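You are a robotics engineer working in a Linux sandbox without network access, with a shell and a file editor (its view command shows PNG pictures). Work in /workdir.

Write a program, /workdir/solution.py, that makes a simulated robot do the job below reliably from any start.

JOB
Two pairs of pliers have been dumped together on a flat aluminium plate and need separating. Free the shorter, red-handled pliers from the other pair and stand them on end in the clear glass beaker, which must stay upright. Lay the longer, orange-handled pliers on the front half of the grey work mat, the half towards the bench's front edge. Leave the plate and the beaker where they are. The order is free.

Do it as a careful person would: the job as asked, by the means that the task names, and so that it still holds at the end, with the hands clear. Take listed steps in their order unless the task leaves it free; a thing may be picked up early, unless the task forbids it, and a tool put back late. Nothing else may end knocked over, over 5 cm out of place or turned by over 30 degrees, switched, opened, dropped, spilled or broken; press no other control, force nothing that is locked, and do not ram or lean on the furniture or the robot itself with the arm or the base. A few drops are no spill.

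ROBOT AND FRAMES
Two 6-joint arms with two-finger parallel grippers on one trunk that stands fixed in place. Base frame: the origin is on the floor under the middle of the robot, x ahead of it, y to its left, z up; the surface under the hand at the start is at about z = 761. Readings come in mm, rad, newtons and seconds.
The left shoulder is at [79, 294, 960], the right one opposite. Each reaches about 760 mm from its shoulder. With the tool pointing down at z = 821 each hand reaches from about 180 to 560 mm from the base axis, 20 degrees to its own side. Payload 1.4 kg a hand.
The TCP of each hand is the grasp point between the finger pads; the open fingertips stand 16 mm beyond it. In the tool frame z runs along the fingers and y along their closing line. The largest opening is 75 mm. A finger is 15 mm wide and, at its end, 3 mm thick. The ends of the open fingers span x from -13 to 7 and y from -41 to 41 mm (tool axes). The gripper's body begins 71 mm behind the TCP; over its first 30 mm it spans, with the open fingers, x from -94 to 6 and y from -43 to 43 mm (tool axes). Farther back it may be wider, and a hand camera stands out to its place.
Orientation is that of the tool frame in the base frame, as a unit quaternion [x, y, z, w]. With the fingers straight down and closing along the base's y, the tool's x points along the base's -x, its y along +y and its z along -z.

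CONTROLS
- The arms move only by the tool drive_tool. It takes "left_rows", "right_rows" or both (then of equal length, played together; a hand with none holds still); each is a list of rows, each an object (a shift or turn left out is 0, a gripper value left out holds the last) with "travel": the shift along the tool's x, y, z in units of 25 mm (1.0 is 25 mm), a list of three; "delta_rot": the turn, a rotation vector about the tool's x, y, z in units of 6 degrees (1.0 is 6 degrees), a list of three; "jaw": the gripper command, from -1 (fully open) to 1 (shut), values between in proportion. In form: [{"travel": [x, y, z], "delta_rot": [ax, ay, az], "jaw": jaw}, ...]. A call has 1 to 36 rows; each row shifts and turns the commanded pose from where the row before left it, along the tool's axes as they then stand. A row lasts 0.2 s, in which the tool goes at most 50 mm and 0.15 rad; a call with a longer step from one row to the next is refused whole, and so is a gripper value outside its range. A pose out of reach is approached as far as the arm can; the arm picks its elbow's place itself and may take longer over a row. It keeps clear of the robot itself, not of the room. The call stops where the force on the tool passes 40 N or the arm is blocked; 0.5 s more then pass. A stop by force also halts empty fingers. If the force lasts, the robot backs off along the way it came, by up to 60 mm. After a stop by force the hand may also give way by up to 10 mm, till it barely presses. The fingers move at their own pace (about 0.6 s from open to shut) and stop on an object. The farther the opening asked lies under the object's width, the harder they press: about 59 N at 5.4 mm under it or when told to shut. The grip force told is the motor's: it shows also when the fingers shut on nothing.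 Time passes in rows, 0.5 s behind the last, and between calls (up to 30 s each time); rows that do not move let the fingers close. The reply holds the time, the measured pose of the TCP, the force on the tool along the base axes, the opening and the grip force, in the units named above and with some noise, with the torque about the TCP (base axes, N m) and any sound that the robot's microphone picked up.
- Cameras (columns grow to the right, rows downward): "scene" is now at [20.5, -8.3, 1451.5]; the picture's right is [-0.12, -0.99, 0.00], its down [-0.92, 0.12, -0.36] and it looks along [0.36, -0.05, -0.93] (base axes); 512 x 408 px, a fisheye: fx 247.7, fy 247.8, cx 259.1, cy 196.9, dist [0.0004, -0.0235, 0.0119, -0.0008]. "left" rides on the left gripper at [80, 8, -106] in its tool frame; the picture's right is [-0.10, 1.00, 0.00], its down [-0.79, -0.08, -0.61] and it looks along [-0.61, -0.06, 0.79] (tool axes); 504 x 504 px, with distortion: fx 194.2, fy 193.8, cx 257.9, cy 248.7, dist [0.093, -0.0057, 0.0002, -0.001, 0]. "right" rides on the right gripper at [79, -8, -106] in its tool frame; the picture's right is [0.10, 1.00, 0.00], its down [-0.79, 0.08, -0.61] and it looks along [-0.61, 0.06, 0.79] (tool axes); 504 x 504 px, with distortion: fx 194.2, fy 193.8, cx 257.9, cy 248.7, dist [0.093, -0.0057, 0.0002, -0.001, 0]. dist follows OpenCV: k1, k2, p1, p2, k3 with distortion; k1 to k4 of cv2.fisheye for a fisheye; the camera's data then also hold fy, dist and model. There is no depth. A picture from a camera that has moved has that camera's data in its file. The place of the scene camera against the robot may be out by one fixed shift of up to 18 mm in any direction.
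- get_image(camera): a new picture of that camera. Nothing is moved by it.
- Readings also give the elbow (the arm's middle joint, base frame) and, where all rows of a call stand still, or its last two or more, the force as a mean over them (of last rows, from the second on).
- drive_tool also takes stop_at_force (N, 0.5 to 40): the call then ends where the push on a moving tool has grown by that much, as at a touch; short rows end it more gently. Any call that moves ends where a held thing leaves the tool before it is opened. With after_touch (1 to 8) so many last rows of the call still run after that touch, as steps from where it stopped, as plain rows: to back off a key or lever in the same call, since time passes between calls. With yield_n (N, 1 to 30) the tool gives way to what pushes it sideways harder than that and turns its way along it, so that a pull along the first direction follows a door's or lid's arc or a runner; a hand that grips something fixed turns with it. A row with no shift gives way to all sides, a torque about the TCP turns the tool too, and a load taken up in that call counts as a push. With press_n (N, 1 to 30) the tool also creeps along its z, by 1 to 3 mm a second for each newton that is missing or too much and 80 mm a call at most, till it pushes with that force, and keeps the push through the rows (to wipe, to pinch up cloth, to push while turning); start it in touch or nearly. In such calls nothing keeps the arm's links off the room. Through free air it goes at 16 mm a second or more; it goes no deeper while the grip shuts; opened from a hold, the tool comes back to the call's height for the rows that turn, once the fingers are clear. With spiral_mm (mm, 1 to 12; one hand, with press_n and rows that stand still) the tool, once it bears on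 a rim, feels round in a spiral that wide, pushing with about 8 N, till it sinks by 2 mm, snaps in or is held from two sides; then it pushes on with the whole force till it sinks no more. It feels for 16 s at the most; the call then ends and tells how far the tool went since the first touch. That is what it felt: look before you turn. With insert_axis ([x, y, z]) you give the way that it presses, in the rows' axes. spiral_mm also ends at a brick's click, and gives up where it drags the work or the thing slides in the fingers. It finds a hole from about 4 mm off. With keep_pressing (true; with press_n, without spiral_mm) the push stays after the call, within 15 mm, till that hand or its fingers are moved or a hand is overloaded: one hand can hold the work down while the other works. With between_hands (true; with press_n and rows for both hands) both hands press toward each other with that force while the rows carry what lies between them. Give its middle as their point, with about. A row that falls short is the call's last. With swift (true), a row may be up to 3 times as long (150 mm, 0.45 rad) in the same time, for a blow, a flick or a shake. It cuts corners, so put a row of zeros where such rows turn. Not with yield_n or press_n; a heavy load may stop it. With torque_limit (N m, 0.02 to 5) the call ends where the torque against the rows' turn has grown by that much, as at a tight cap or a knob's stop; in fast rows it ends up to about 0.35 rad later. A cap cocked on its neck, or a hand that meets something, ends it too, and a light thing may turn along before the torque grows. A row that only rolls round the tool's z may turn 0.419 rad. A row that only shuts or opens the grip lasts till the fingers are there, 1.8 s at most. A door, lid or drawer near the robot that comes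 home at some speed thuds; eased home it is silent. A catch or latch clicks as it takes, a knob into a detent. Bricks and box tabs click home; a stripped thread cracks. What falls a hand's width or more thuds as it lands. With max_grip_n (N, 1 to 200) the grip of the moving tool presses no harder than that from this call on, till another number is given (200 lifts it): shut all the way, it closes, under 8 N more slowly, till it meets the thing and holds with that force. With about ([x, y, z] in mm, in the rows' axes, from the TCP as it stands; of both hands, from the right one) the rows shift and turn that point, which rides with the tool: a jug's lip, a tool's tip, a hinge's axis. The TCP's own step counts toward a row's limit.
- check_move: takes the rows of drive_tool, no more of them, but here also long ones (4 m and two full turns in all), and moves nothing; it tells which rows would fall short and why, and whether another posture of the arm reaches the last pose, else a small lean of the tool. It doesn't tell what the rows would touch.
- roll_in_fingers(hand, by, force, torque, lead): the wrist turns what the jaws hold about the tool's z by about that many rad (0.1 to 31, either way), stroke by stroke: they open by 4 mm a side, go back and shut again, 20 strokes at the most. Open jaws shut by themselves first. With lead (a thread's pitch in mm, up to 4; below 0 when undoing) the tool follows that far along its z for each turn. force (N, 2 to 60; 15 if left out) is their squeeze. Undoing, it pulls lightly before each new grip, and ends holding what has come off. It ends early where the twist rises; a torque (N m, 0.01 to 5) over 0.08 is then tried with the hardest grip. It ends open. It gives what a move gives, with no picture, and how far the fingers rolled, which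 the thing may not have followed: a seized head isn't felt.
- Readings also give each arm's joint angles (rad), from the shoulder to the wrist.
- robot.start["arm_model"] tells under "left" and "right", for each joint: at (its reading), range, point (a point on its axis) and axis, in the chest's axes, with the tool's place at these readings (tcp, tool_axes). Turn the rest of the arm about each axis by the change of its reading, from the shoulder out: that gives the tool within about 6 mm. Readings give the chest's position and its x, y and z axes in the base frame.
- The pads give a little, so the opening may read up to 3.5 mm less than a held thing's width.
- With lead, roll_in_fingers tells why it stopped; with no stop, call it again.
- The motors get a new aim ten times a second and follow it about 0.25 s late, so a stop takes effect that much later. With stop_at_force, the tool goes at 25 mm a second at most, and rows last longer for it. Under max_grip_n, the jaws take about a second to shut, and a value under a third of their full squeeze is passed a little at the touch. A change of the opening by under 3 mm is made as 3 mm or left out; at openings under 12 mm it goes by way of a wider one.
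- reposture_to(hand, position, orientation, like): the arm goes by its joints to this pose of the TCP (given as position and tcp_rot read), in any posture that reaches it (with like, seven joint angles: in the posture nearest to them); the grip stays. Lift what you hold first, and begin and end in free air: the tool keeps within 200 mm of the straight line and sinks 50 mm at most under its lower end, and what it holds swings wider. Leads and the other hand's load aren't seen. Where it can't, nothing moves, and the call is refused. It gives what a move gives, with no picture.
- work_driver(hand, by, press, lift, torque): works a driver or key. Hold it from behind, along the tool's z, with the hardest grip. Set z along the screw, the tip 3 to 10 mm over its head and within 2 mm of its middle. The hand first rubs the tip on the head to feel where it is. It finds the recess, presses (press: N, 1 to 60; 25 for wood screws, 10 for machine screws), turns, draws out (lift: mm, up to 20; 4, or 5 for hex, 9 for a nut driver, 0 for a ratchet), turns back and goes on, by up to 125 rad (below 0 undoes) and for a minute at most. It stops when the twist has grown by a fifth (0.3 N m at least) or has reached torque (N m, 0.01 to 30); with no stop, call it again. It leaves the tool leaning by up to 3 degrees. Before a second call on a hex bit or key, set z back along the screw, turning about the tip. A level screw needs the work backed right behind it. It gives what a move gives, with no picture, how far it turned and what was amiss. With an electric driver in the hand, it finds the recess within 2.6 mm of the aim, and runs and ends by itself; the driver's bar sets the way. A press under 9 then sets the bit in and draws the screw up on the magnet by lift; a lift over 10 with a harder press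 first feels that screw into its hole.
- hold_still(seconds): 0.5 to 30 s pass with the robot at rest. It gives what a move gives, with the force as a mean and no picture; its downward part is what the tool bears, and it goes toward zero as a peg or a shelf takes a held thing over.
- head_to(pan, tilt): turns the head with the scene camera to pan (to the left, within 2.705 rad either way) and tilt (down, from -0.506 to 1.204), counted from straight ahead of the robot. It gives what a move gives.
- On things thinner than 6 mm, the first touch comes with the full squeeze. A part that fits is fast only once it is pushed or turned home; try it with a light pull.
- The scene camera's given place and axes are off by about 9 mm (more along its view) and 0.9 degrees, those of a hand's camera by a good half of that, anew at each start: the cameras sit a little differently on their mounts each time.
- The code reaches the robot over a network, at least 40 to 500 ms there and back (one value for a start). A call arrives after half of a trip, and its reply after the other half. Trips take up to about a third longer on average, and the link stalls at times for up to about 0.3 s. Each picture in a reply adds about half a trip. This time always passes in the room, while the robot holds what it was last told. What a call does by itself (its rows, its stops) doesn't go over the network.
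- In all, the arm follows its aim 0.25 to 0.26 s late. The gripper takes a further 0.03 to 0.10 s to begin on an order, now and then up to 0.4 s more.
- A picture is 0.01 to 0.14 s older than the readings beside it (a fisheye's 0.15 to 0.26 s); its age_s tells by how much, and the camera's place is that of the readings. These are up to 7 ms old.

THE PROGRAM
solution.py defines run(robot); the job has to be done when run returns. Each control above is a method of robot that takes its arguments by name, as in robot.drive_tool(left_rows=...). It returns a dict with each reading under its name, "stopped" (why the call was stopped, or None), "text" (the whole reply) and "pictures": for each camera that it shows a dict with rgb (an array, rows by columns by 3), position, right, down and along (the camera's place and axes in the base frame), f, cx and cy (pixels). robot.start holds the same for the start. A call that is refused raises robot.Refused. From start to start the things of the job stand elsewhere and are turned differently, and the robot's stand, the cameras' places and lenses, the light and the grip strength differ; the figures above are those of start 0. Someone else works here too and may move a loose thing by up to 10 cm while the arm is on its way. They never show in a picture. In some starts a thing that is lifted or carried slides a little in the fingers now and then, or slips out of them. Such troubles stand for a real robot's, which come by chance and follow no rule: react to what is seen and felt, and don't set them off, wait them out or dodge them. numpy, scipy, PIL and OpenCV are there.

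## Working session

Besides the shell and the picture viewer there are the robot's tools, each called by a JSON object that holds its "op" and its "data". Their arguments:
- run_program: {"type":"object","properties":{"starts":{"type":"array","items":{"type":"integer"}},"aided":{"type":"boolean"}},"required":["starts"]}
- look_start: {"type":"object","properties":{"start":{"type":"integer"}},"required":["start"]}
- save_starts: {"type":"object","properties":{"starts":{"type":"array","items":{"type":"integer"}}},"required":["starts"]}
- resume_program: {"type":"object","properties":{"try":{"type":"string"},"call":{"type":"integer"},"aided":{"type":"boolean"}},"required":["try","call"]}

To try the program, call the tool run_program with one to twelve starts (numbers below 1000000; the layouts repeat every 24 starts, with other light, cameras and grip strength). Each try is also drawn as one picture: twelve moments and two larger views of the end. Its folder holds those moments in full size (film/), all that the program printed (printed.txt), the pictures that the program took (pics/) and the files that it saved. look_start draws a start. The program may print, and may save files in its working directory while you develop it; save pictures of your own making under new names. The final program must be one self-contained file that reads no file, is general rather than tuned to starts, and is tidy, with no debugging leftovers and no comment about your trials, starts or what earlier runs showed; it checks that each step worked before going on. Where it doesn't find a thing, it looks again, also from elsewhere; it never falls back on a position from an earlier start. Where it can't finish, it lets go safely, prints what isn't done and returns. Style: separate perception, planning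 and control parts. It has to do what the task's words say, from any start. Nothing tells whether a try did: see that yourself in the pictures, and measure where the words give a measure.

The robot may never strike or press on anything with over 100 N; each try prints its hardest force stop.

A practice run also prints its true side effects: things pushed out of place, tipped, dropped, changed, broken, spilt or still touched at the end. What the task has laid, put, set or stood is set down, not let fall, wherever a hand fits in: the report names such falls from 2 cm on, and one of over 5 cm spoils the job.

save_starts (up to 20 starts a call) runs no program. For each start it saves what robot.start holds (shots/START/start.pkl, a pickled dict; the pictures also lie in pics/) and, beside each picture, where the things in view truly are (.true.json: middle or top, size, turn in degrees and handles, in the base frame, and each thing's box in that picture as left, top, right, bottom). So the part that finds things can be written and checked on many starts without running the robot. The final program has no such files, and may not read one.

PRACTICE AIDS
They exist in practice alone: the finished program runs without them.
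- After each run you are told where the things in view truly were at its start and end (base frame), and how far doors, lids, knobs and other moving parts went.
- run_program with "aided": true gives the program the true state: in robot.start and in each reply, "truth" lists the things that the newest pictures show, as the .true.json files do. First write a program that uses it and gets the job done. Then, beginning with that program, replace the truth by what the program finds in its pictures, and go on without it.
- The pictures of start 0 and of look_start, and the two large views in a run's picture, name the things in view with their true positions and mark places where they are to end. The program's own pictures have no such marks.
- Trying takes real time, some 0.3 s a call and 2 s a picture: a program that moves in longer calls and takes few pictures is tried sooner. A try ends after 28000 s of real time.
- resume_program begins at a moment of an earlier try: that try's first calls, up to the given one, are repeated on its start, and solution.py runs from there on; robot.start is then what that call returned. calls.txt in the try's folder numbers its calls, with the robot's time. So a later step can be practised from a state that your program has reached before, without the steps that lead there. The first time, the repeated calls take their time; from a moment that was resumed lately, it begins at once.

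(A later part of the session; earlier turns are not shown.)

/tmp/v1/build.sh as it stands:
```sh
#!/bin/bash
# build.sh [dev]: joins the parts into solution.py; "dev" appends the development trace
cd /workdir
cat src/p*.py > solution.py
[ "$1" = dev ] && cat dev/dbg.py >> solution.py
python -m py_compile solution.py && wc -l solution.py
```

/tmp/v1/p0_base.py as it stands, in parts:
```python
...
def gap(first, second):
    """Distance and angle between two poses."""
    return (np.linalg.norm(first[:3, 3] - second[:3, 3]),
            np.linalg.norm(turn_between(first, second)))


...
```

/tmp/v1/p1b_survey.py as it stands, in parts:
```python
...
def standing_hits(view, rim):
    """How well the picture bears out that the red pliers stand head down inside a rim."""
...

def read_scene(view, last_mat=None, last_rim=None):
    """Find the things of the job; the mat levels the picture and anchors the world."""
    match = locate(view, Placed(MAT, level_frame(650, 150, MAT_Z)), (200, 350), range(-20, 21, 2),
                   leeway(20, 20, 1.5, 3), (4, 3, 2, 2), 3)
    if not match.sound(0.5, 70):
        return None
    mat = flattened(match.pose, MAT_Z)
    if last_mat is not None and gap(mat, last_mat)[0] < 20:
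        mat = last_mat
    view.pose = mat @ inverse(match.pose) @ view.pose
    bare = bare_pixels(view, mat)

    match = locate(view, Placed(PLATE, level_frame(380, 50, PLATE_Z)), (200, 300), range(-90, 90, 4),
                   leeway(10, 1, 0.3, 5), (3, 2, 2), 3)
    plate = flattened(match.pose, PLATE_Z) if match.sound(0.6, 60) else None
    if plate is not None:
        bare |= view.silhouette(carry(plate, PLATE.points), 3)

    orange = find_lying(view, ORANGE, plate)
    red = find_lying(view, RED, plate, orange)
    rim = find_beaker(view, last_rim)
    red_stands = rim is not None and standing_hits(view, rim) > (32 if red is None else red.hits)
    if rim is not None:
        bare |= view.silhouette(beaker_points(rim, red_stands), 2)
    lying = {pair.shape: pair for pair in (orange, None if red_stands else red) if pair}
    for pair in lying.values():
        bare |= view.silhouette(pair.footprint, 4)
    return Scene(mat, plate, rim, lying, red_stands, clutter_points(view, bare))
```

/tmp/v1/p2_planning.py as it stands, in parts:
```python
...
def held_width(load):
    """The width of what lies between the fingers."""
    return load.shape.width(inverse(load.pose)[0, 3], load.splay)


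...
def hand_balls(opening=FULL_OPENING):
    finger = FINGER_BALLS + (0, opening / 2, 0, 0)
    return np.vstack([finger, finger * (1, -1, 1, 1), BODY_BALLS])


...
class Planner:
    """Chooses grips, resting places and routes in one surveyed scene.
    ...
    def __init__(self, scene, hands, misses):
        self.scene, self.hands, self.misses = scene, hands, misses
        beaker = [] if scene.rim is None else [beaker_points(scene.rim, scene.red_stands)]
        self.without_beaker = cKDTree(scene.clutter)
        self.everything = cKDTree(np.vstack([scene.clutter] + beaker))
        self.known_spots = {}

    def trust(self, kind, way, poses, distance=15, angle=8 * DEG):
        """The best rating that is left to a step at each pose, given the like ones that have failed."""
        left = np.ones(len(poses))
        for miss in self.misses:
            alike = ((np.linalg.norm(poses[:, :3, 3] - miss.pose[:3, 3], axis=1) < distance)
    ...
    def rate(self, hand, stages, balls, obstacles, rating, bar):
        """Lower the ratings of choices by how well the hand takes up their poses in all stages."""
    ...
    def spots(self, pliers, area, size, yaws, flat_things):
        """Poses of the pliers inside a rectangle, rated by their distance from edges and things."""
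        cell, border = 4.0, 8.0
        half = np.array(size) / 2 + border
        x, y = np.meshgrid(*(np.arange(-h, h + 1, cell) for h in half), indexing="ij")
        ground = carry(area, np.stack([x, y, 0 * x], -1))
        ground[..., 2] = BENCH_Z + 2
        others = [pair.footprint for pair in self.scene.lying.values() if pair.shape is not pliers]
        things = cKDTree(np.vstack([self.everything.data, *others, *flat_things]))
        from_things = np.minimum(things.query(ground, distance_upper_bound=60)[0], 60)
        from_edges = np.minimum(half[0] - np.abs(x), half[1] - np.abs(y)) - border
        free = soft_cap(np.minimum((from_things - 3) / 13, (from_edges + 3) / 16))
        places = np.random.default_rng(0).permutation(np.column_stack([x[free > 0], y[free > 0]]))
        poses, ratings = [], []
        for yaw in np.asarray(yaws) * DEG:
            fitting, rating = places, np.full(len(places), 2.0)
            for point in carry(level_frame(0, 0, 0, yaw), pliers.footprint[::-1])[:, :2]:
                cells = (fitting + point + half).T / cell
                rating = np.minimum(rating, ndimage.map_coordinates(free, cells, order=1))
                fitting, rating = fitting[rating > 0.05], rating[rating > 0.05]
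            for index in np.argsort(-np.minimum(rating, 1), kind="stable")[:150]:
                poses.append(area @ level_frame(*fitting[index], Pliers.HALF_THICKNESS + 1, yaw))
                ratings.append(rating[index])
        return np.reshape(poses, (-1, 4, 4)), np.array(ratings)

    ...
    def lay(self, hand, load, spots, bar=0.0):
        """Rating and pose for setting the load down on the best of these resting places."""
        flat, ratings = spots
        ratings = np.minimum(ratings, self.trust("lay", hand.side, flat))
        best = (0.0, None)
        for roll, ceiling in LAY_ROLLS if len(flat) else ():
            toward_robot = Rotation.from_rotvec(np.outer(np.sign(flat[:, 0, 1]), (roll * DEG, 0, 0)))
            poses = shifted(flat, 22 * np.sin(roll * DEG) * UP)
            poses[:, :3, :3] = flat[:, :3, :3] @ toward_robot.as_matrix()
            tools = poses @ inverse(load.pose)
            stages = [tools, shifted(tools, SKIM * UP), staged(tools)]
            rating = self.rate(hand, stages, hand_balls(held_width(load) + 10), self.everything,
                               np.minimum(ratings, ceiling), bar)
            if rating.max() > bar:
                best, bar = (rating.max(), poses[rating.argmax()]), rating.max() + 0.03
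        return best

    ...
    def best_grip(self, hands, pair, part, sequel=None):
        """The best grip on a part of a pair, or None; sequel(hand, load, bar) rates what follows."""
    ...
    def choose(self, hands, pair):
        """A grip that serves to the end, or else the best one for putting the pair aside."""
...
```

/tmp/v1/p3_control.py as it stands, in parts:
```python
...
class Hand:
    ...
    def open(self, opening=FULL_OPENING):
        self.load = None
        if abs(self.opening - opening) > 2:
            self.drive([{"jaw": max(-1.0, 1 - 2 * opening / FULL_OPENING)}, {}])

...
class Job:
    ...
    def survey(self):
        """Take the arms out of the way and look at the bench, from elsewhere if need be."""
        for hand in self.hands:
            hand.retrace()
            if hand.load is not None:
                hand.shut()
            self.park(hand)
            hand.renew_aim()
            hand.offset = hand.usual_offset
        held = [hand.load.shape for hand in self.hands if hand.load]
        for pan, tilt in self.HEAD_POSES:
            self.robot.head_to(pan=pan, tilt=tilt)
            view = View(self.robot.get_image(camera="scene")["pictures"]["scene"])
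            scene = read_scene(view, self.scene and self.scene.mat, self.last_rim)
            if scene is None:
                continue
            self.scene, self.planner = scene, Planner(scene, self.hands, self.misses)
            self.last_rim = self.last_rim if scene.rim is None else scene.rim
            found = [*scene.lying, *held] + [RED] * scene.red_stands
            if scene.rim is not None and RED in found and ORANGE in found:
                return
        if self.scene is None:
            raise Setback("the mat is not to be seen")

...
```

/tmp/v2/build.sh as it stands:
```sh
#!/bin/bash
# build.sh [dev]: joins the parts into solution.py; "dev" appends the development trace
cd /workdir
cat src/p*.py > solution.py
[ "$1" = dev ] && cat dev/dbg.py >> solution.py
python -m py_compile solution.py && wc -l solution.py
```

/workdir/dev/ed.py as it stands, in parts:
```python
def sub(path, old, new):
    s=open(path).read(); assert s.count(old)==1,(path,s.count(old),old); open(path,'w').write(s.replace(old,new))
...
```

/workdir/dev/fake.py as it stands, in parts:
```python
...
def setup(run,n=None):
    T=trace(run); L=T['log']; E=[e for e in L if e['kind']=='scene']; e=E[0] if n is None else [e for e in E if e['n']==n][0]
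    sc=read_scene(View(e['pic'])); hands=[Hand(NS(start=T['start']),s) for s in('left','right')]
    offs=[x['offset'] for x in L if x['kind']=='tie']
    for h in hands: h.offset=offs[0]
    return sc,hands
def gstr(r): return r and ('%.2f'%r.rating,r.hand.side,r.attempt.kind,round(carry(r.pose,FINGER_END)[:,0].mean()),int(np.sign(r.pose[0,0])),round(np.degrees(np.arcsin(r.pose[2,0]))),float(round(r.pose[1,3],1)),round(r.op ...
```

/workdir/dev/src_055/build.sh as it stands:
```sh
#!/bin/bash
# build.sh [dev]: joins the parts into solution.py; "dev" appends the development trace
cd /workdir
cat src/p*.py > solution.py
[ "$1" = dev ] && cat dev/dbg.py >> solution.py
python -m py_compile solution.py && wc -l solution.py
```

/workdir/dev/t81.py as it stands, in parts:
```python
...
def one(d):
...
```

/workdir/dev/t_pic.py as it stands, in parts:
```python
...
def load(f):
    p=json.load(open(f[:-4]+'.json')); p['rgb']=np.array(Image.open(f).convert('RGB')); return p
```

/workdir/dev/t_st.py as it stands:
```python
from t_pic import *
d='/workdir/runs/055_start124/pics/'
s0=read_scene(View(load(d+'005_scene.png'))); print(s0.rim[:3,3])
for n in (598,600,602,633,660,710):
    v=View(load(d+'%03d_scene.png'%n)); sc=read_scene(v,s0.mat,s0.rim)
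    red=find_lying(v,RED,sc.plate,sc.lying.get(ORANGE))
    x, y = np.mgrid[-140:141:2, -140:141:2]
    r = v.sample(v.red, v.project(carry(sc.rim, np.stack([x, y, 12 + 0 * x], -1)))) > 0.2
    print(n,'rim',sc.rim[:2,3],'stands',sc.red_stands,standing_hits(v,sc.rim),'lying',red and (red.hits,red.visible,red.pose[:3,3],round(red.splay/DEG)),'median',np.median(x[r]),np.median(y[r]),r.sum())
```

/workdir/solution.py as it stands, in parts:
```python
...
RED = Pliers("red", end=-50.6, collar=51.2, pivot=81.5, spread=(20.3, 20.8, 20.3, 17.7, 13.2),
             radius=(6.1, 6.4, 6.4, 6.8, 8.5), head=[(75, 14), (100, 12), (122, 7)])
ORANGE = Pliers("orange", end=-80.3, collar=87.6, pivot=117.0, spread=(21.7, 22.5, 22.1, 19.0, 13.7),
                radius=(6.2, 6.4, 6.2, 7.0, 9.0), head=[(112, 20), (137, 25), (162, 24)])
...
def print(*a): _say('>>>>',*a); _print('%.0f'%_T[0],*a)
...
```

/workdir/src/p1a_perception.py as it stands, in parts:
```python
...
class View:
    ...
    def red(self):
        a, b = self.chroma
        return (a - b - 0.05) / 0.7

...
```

View /workdir/dev/a.png

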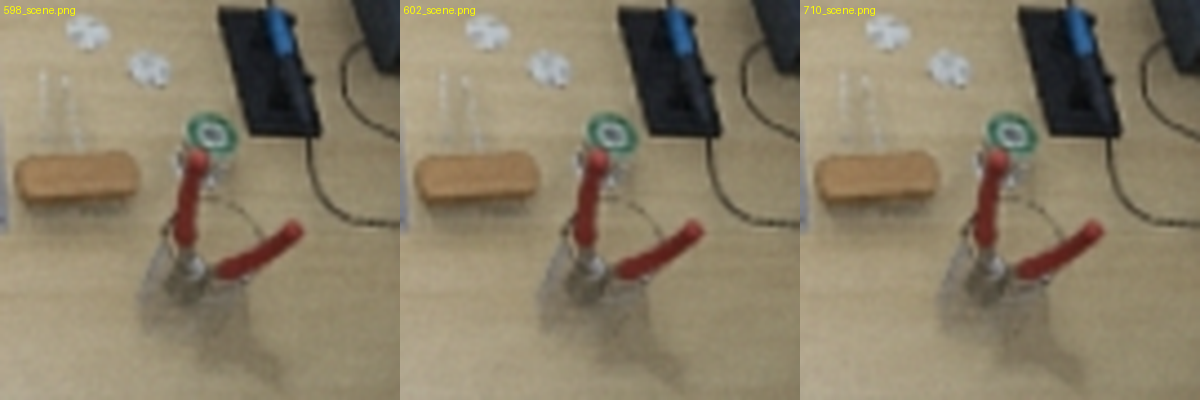

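```bash
cd /workdir && python - <<'EOF'
exec(open('dev/ed.py').read())
sub('src/p1b_survey.py','''def read_scene(view, last_mat=None, last_rim=None):
    """Find the things of the job; the mat levels the picture and anchors the world."""
''','''def stands_inside(view, rim, lying, stood):
    """Whether the red pliers stand in the beaker, which can look much like lying behind it.

    Where they stood in it before, the match of a lying pair has to be clearly the better one.
    """
    rival = 0 if lying is None else lying.hits * (0.75 if stood else 1)
    return rim is not None and standing_hits(view, rim) > max(32, rival)


def read_scene(view, last=None, last_rim=None):
    """Find the things of the job; the mat levels the picture and anchors the world."""
''')
sub('src/p1b_survey.py','''    if last_mat is not None and gap(mat, last_mat)[0] < 20:
        mat = last_mat
''','''    if last and gap(mat, last.mat)[0] < 20:
        mat = last.mat
''')
sub('src/p1b_survey.py','''    red_stands = rim is not None and standing_hits(view, rim) > (32 if red is None else red.hits)
''','''    red_stands = stands_inside(view, rim, red, last and last.red_stands)
''')
sub('src/p3_control.py','read_scene(view, self.scene and self.scene.mat, self.last_rim)','read_scene(view, self.scene, self.last_rim)')
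EOF
awk 'length>105' src/p*.py; cd dev; sed -i 's/sc=read_scene(v,s0.mat,s0.rim)/s0.red_stands=True; sc=read_scene(v,s0,s0.rim)/; s/(598,600,602,633,660,710)/(542,598,710)/' t_st.py; python t_st.py 2>&1 | tail -4; cd ../runs/055_start124/pics; ls | awk -F_ '$1>=476 && $1<=545' | grep png | tr '\n' ' '; python /workdir/dev/mont.py 4 380 "(0,0,504,504)" $(ls *left.png *right.png | sort | awk -F_ '$1>=490 && $1<=545')
```

```text
[ 394.1 -267.5  854.5]
542 rim [ 394.8 -267.9] stands False 0 lying (94, 94, array([313.8, -13. , 777.3]), 1) median nan nan 0
598 rim [ 394.1 -267.5] stands True 83 lying (82, 94, array([ 468.1, -322.3,  769.1]), 13) median 2.0 2.0 343
710 rim [ 394.1 -267.5] stands True 86 lying (87, 94, array([ 467.2, -321.2,  769.2]), 13) median 2.0 2.0 346
476_scene.png 478_right.png 481_right.png 483_right.png 485_right.png 490_right.png 493_right.png 498_scene.png 500_right.png 506_right.png 521_scene.png 524_right.png 528_scene.png 530_right.png 542_scene.png 544_right.png 
```

View /workdir/dev/a.png

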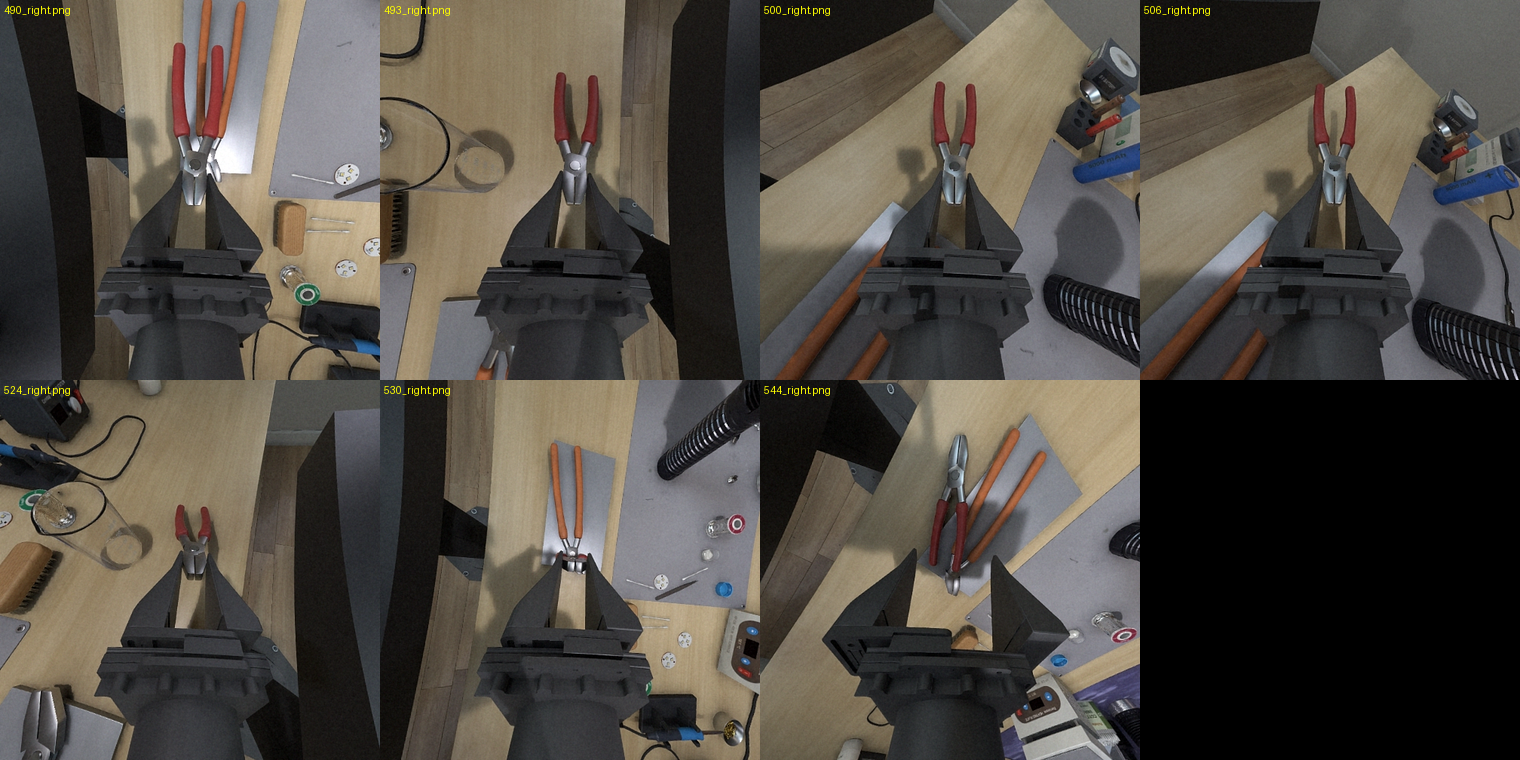

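```bash
cd /workdir && python - <<'EOF'
exec(open('dev/ed.py').read())
sub('src/p2_planning.py','''        self.everything = cKDTree(np.vstack([scene.clutter] + beaker))
        self.known_spots = {}
''','''        self.everything = cKDTree(np.vstack([scene.clutter] + beaker))
        self.round_load = {}  # the same with the other pair, for each pair that may be carried
        for pliers in (RED, ORANGE):
            others = [pair.footprint for pair in scene.lying.values() if pair.shape is not pliers]
            self.round_load[pliers] = cKDTree(np.vstack([self.everything.data, *others]))
        self.known_spots = {}
''')
sub('src/p2_planning.py','''        others = [pair.footprint for pair in self.scene.lying.values() if pair.shape is not pliers]
        things = cKDTree(np.vstack([self.everything.data, *others, *flat_things]))
''','''        things = cKDTree(np.vstack([self.round_load[pliers].data, *flat_things]))
''')
sub('src/p2_planning.py','''            rating = self.rate(hand, stages, hand_balls(held_width(load) + 10), self.everything,
                               np.minimum(ratings, ceiling), bar)
''','''            balls, obstacles = hand_balls(held_width(load) + 10), self.round_load[load.shape]
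            rating = self.rate(hand, stages, balls, obstacles, np.minimum(ratings, ceiling), bar)
''')
EOF
awk 'length>105' src/p*.py; cd dev; cat > t_c.py <<'EOF'
from fake import *
import time
for run,n in (('053_start95',65),('053_start95',None),('044_start89',None),('040_start84',None)):
    sc,hands=setup(run,n); t=time.time(); p=Planner(sc,hands,[]); t=time.time()-t
    red=sc.lying[RED]
    print(run,'%.2fs'%t,gstr(p.choose(hands,red)),[gstr(p.best_grip(hands,red,k,p.put_aside)) for k in('handles','head')],gstr(p.choose(hands,sc.lying[ORANGE])))
EOF
python t_c.py; cd ..; src/build.sh; cp solution.py dev/solution_final_3.py
```

```text
053_start95 0.04s ('1.02', 'left', 'handles', 12, 1, 25, 0.0, 74) [('0.66', 'left', 'handles', 12, 1, 25, 0.0, 74), ('0.69', 'left', 'head', 96, -1, -1, 0.1, 41)] ('0.30', 'left', 'handles', 82, 1, -10, 0.0, 74)
053_start95 0.04s ('0.64', 'left', 'handles', 12, 1, 25, -4.5, 75) [('0.89', 'left', 'handles', 12, -1, 0, -4.8, 75), ('0.50', 'left', 'head', 96, -1, -9, -6.9, 56)] ('0.56', 'left', 'handles', 66, -1, 0, 1.5, 75)
044_start89 0.05s ('0.98', 'left', 'handles', 12, 1, 25, -4.2, 75) [('0.98', 'left', 'handles', 12, 1, 25, -4.2, 75), ('0.50', 'left', 'head', 96, -1, -9, -3.9, 56)] ('0.57', 'left', 'handles', 50, -1, 0, 1.5, 75)
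040_start84 0.03s ('0.94', 'left', 'handles', 12, 1, 20, -4.2, 75) [('0.94', 'left', 'handles', 12, 1, 20, -4.2, 75), ('0.50', 'left', 'head', 96, -1, -9, -6.4, 56)] ('0.74', 'left', 'handles', 66, -1, 0, 1.0, 75)
1866 solution.py
```

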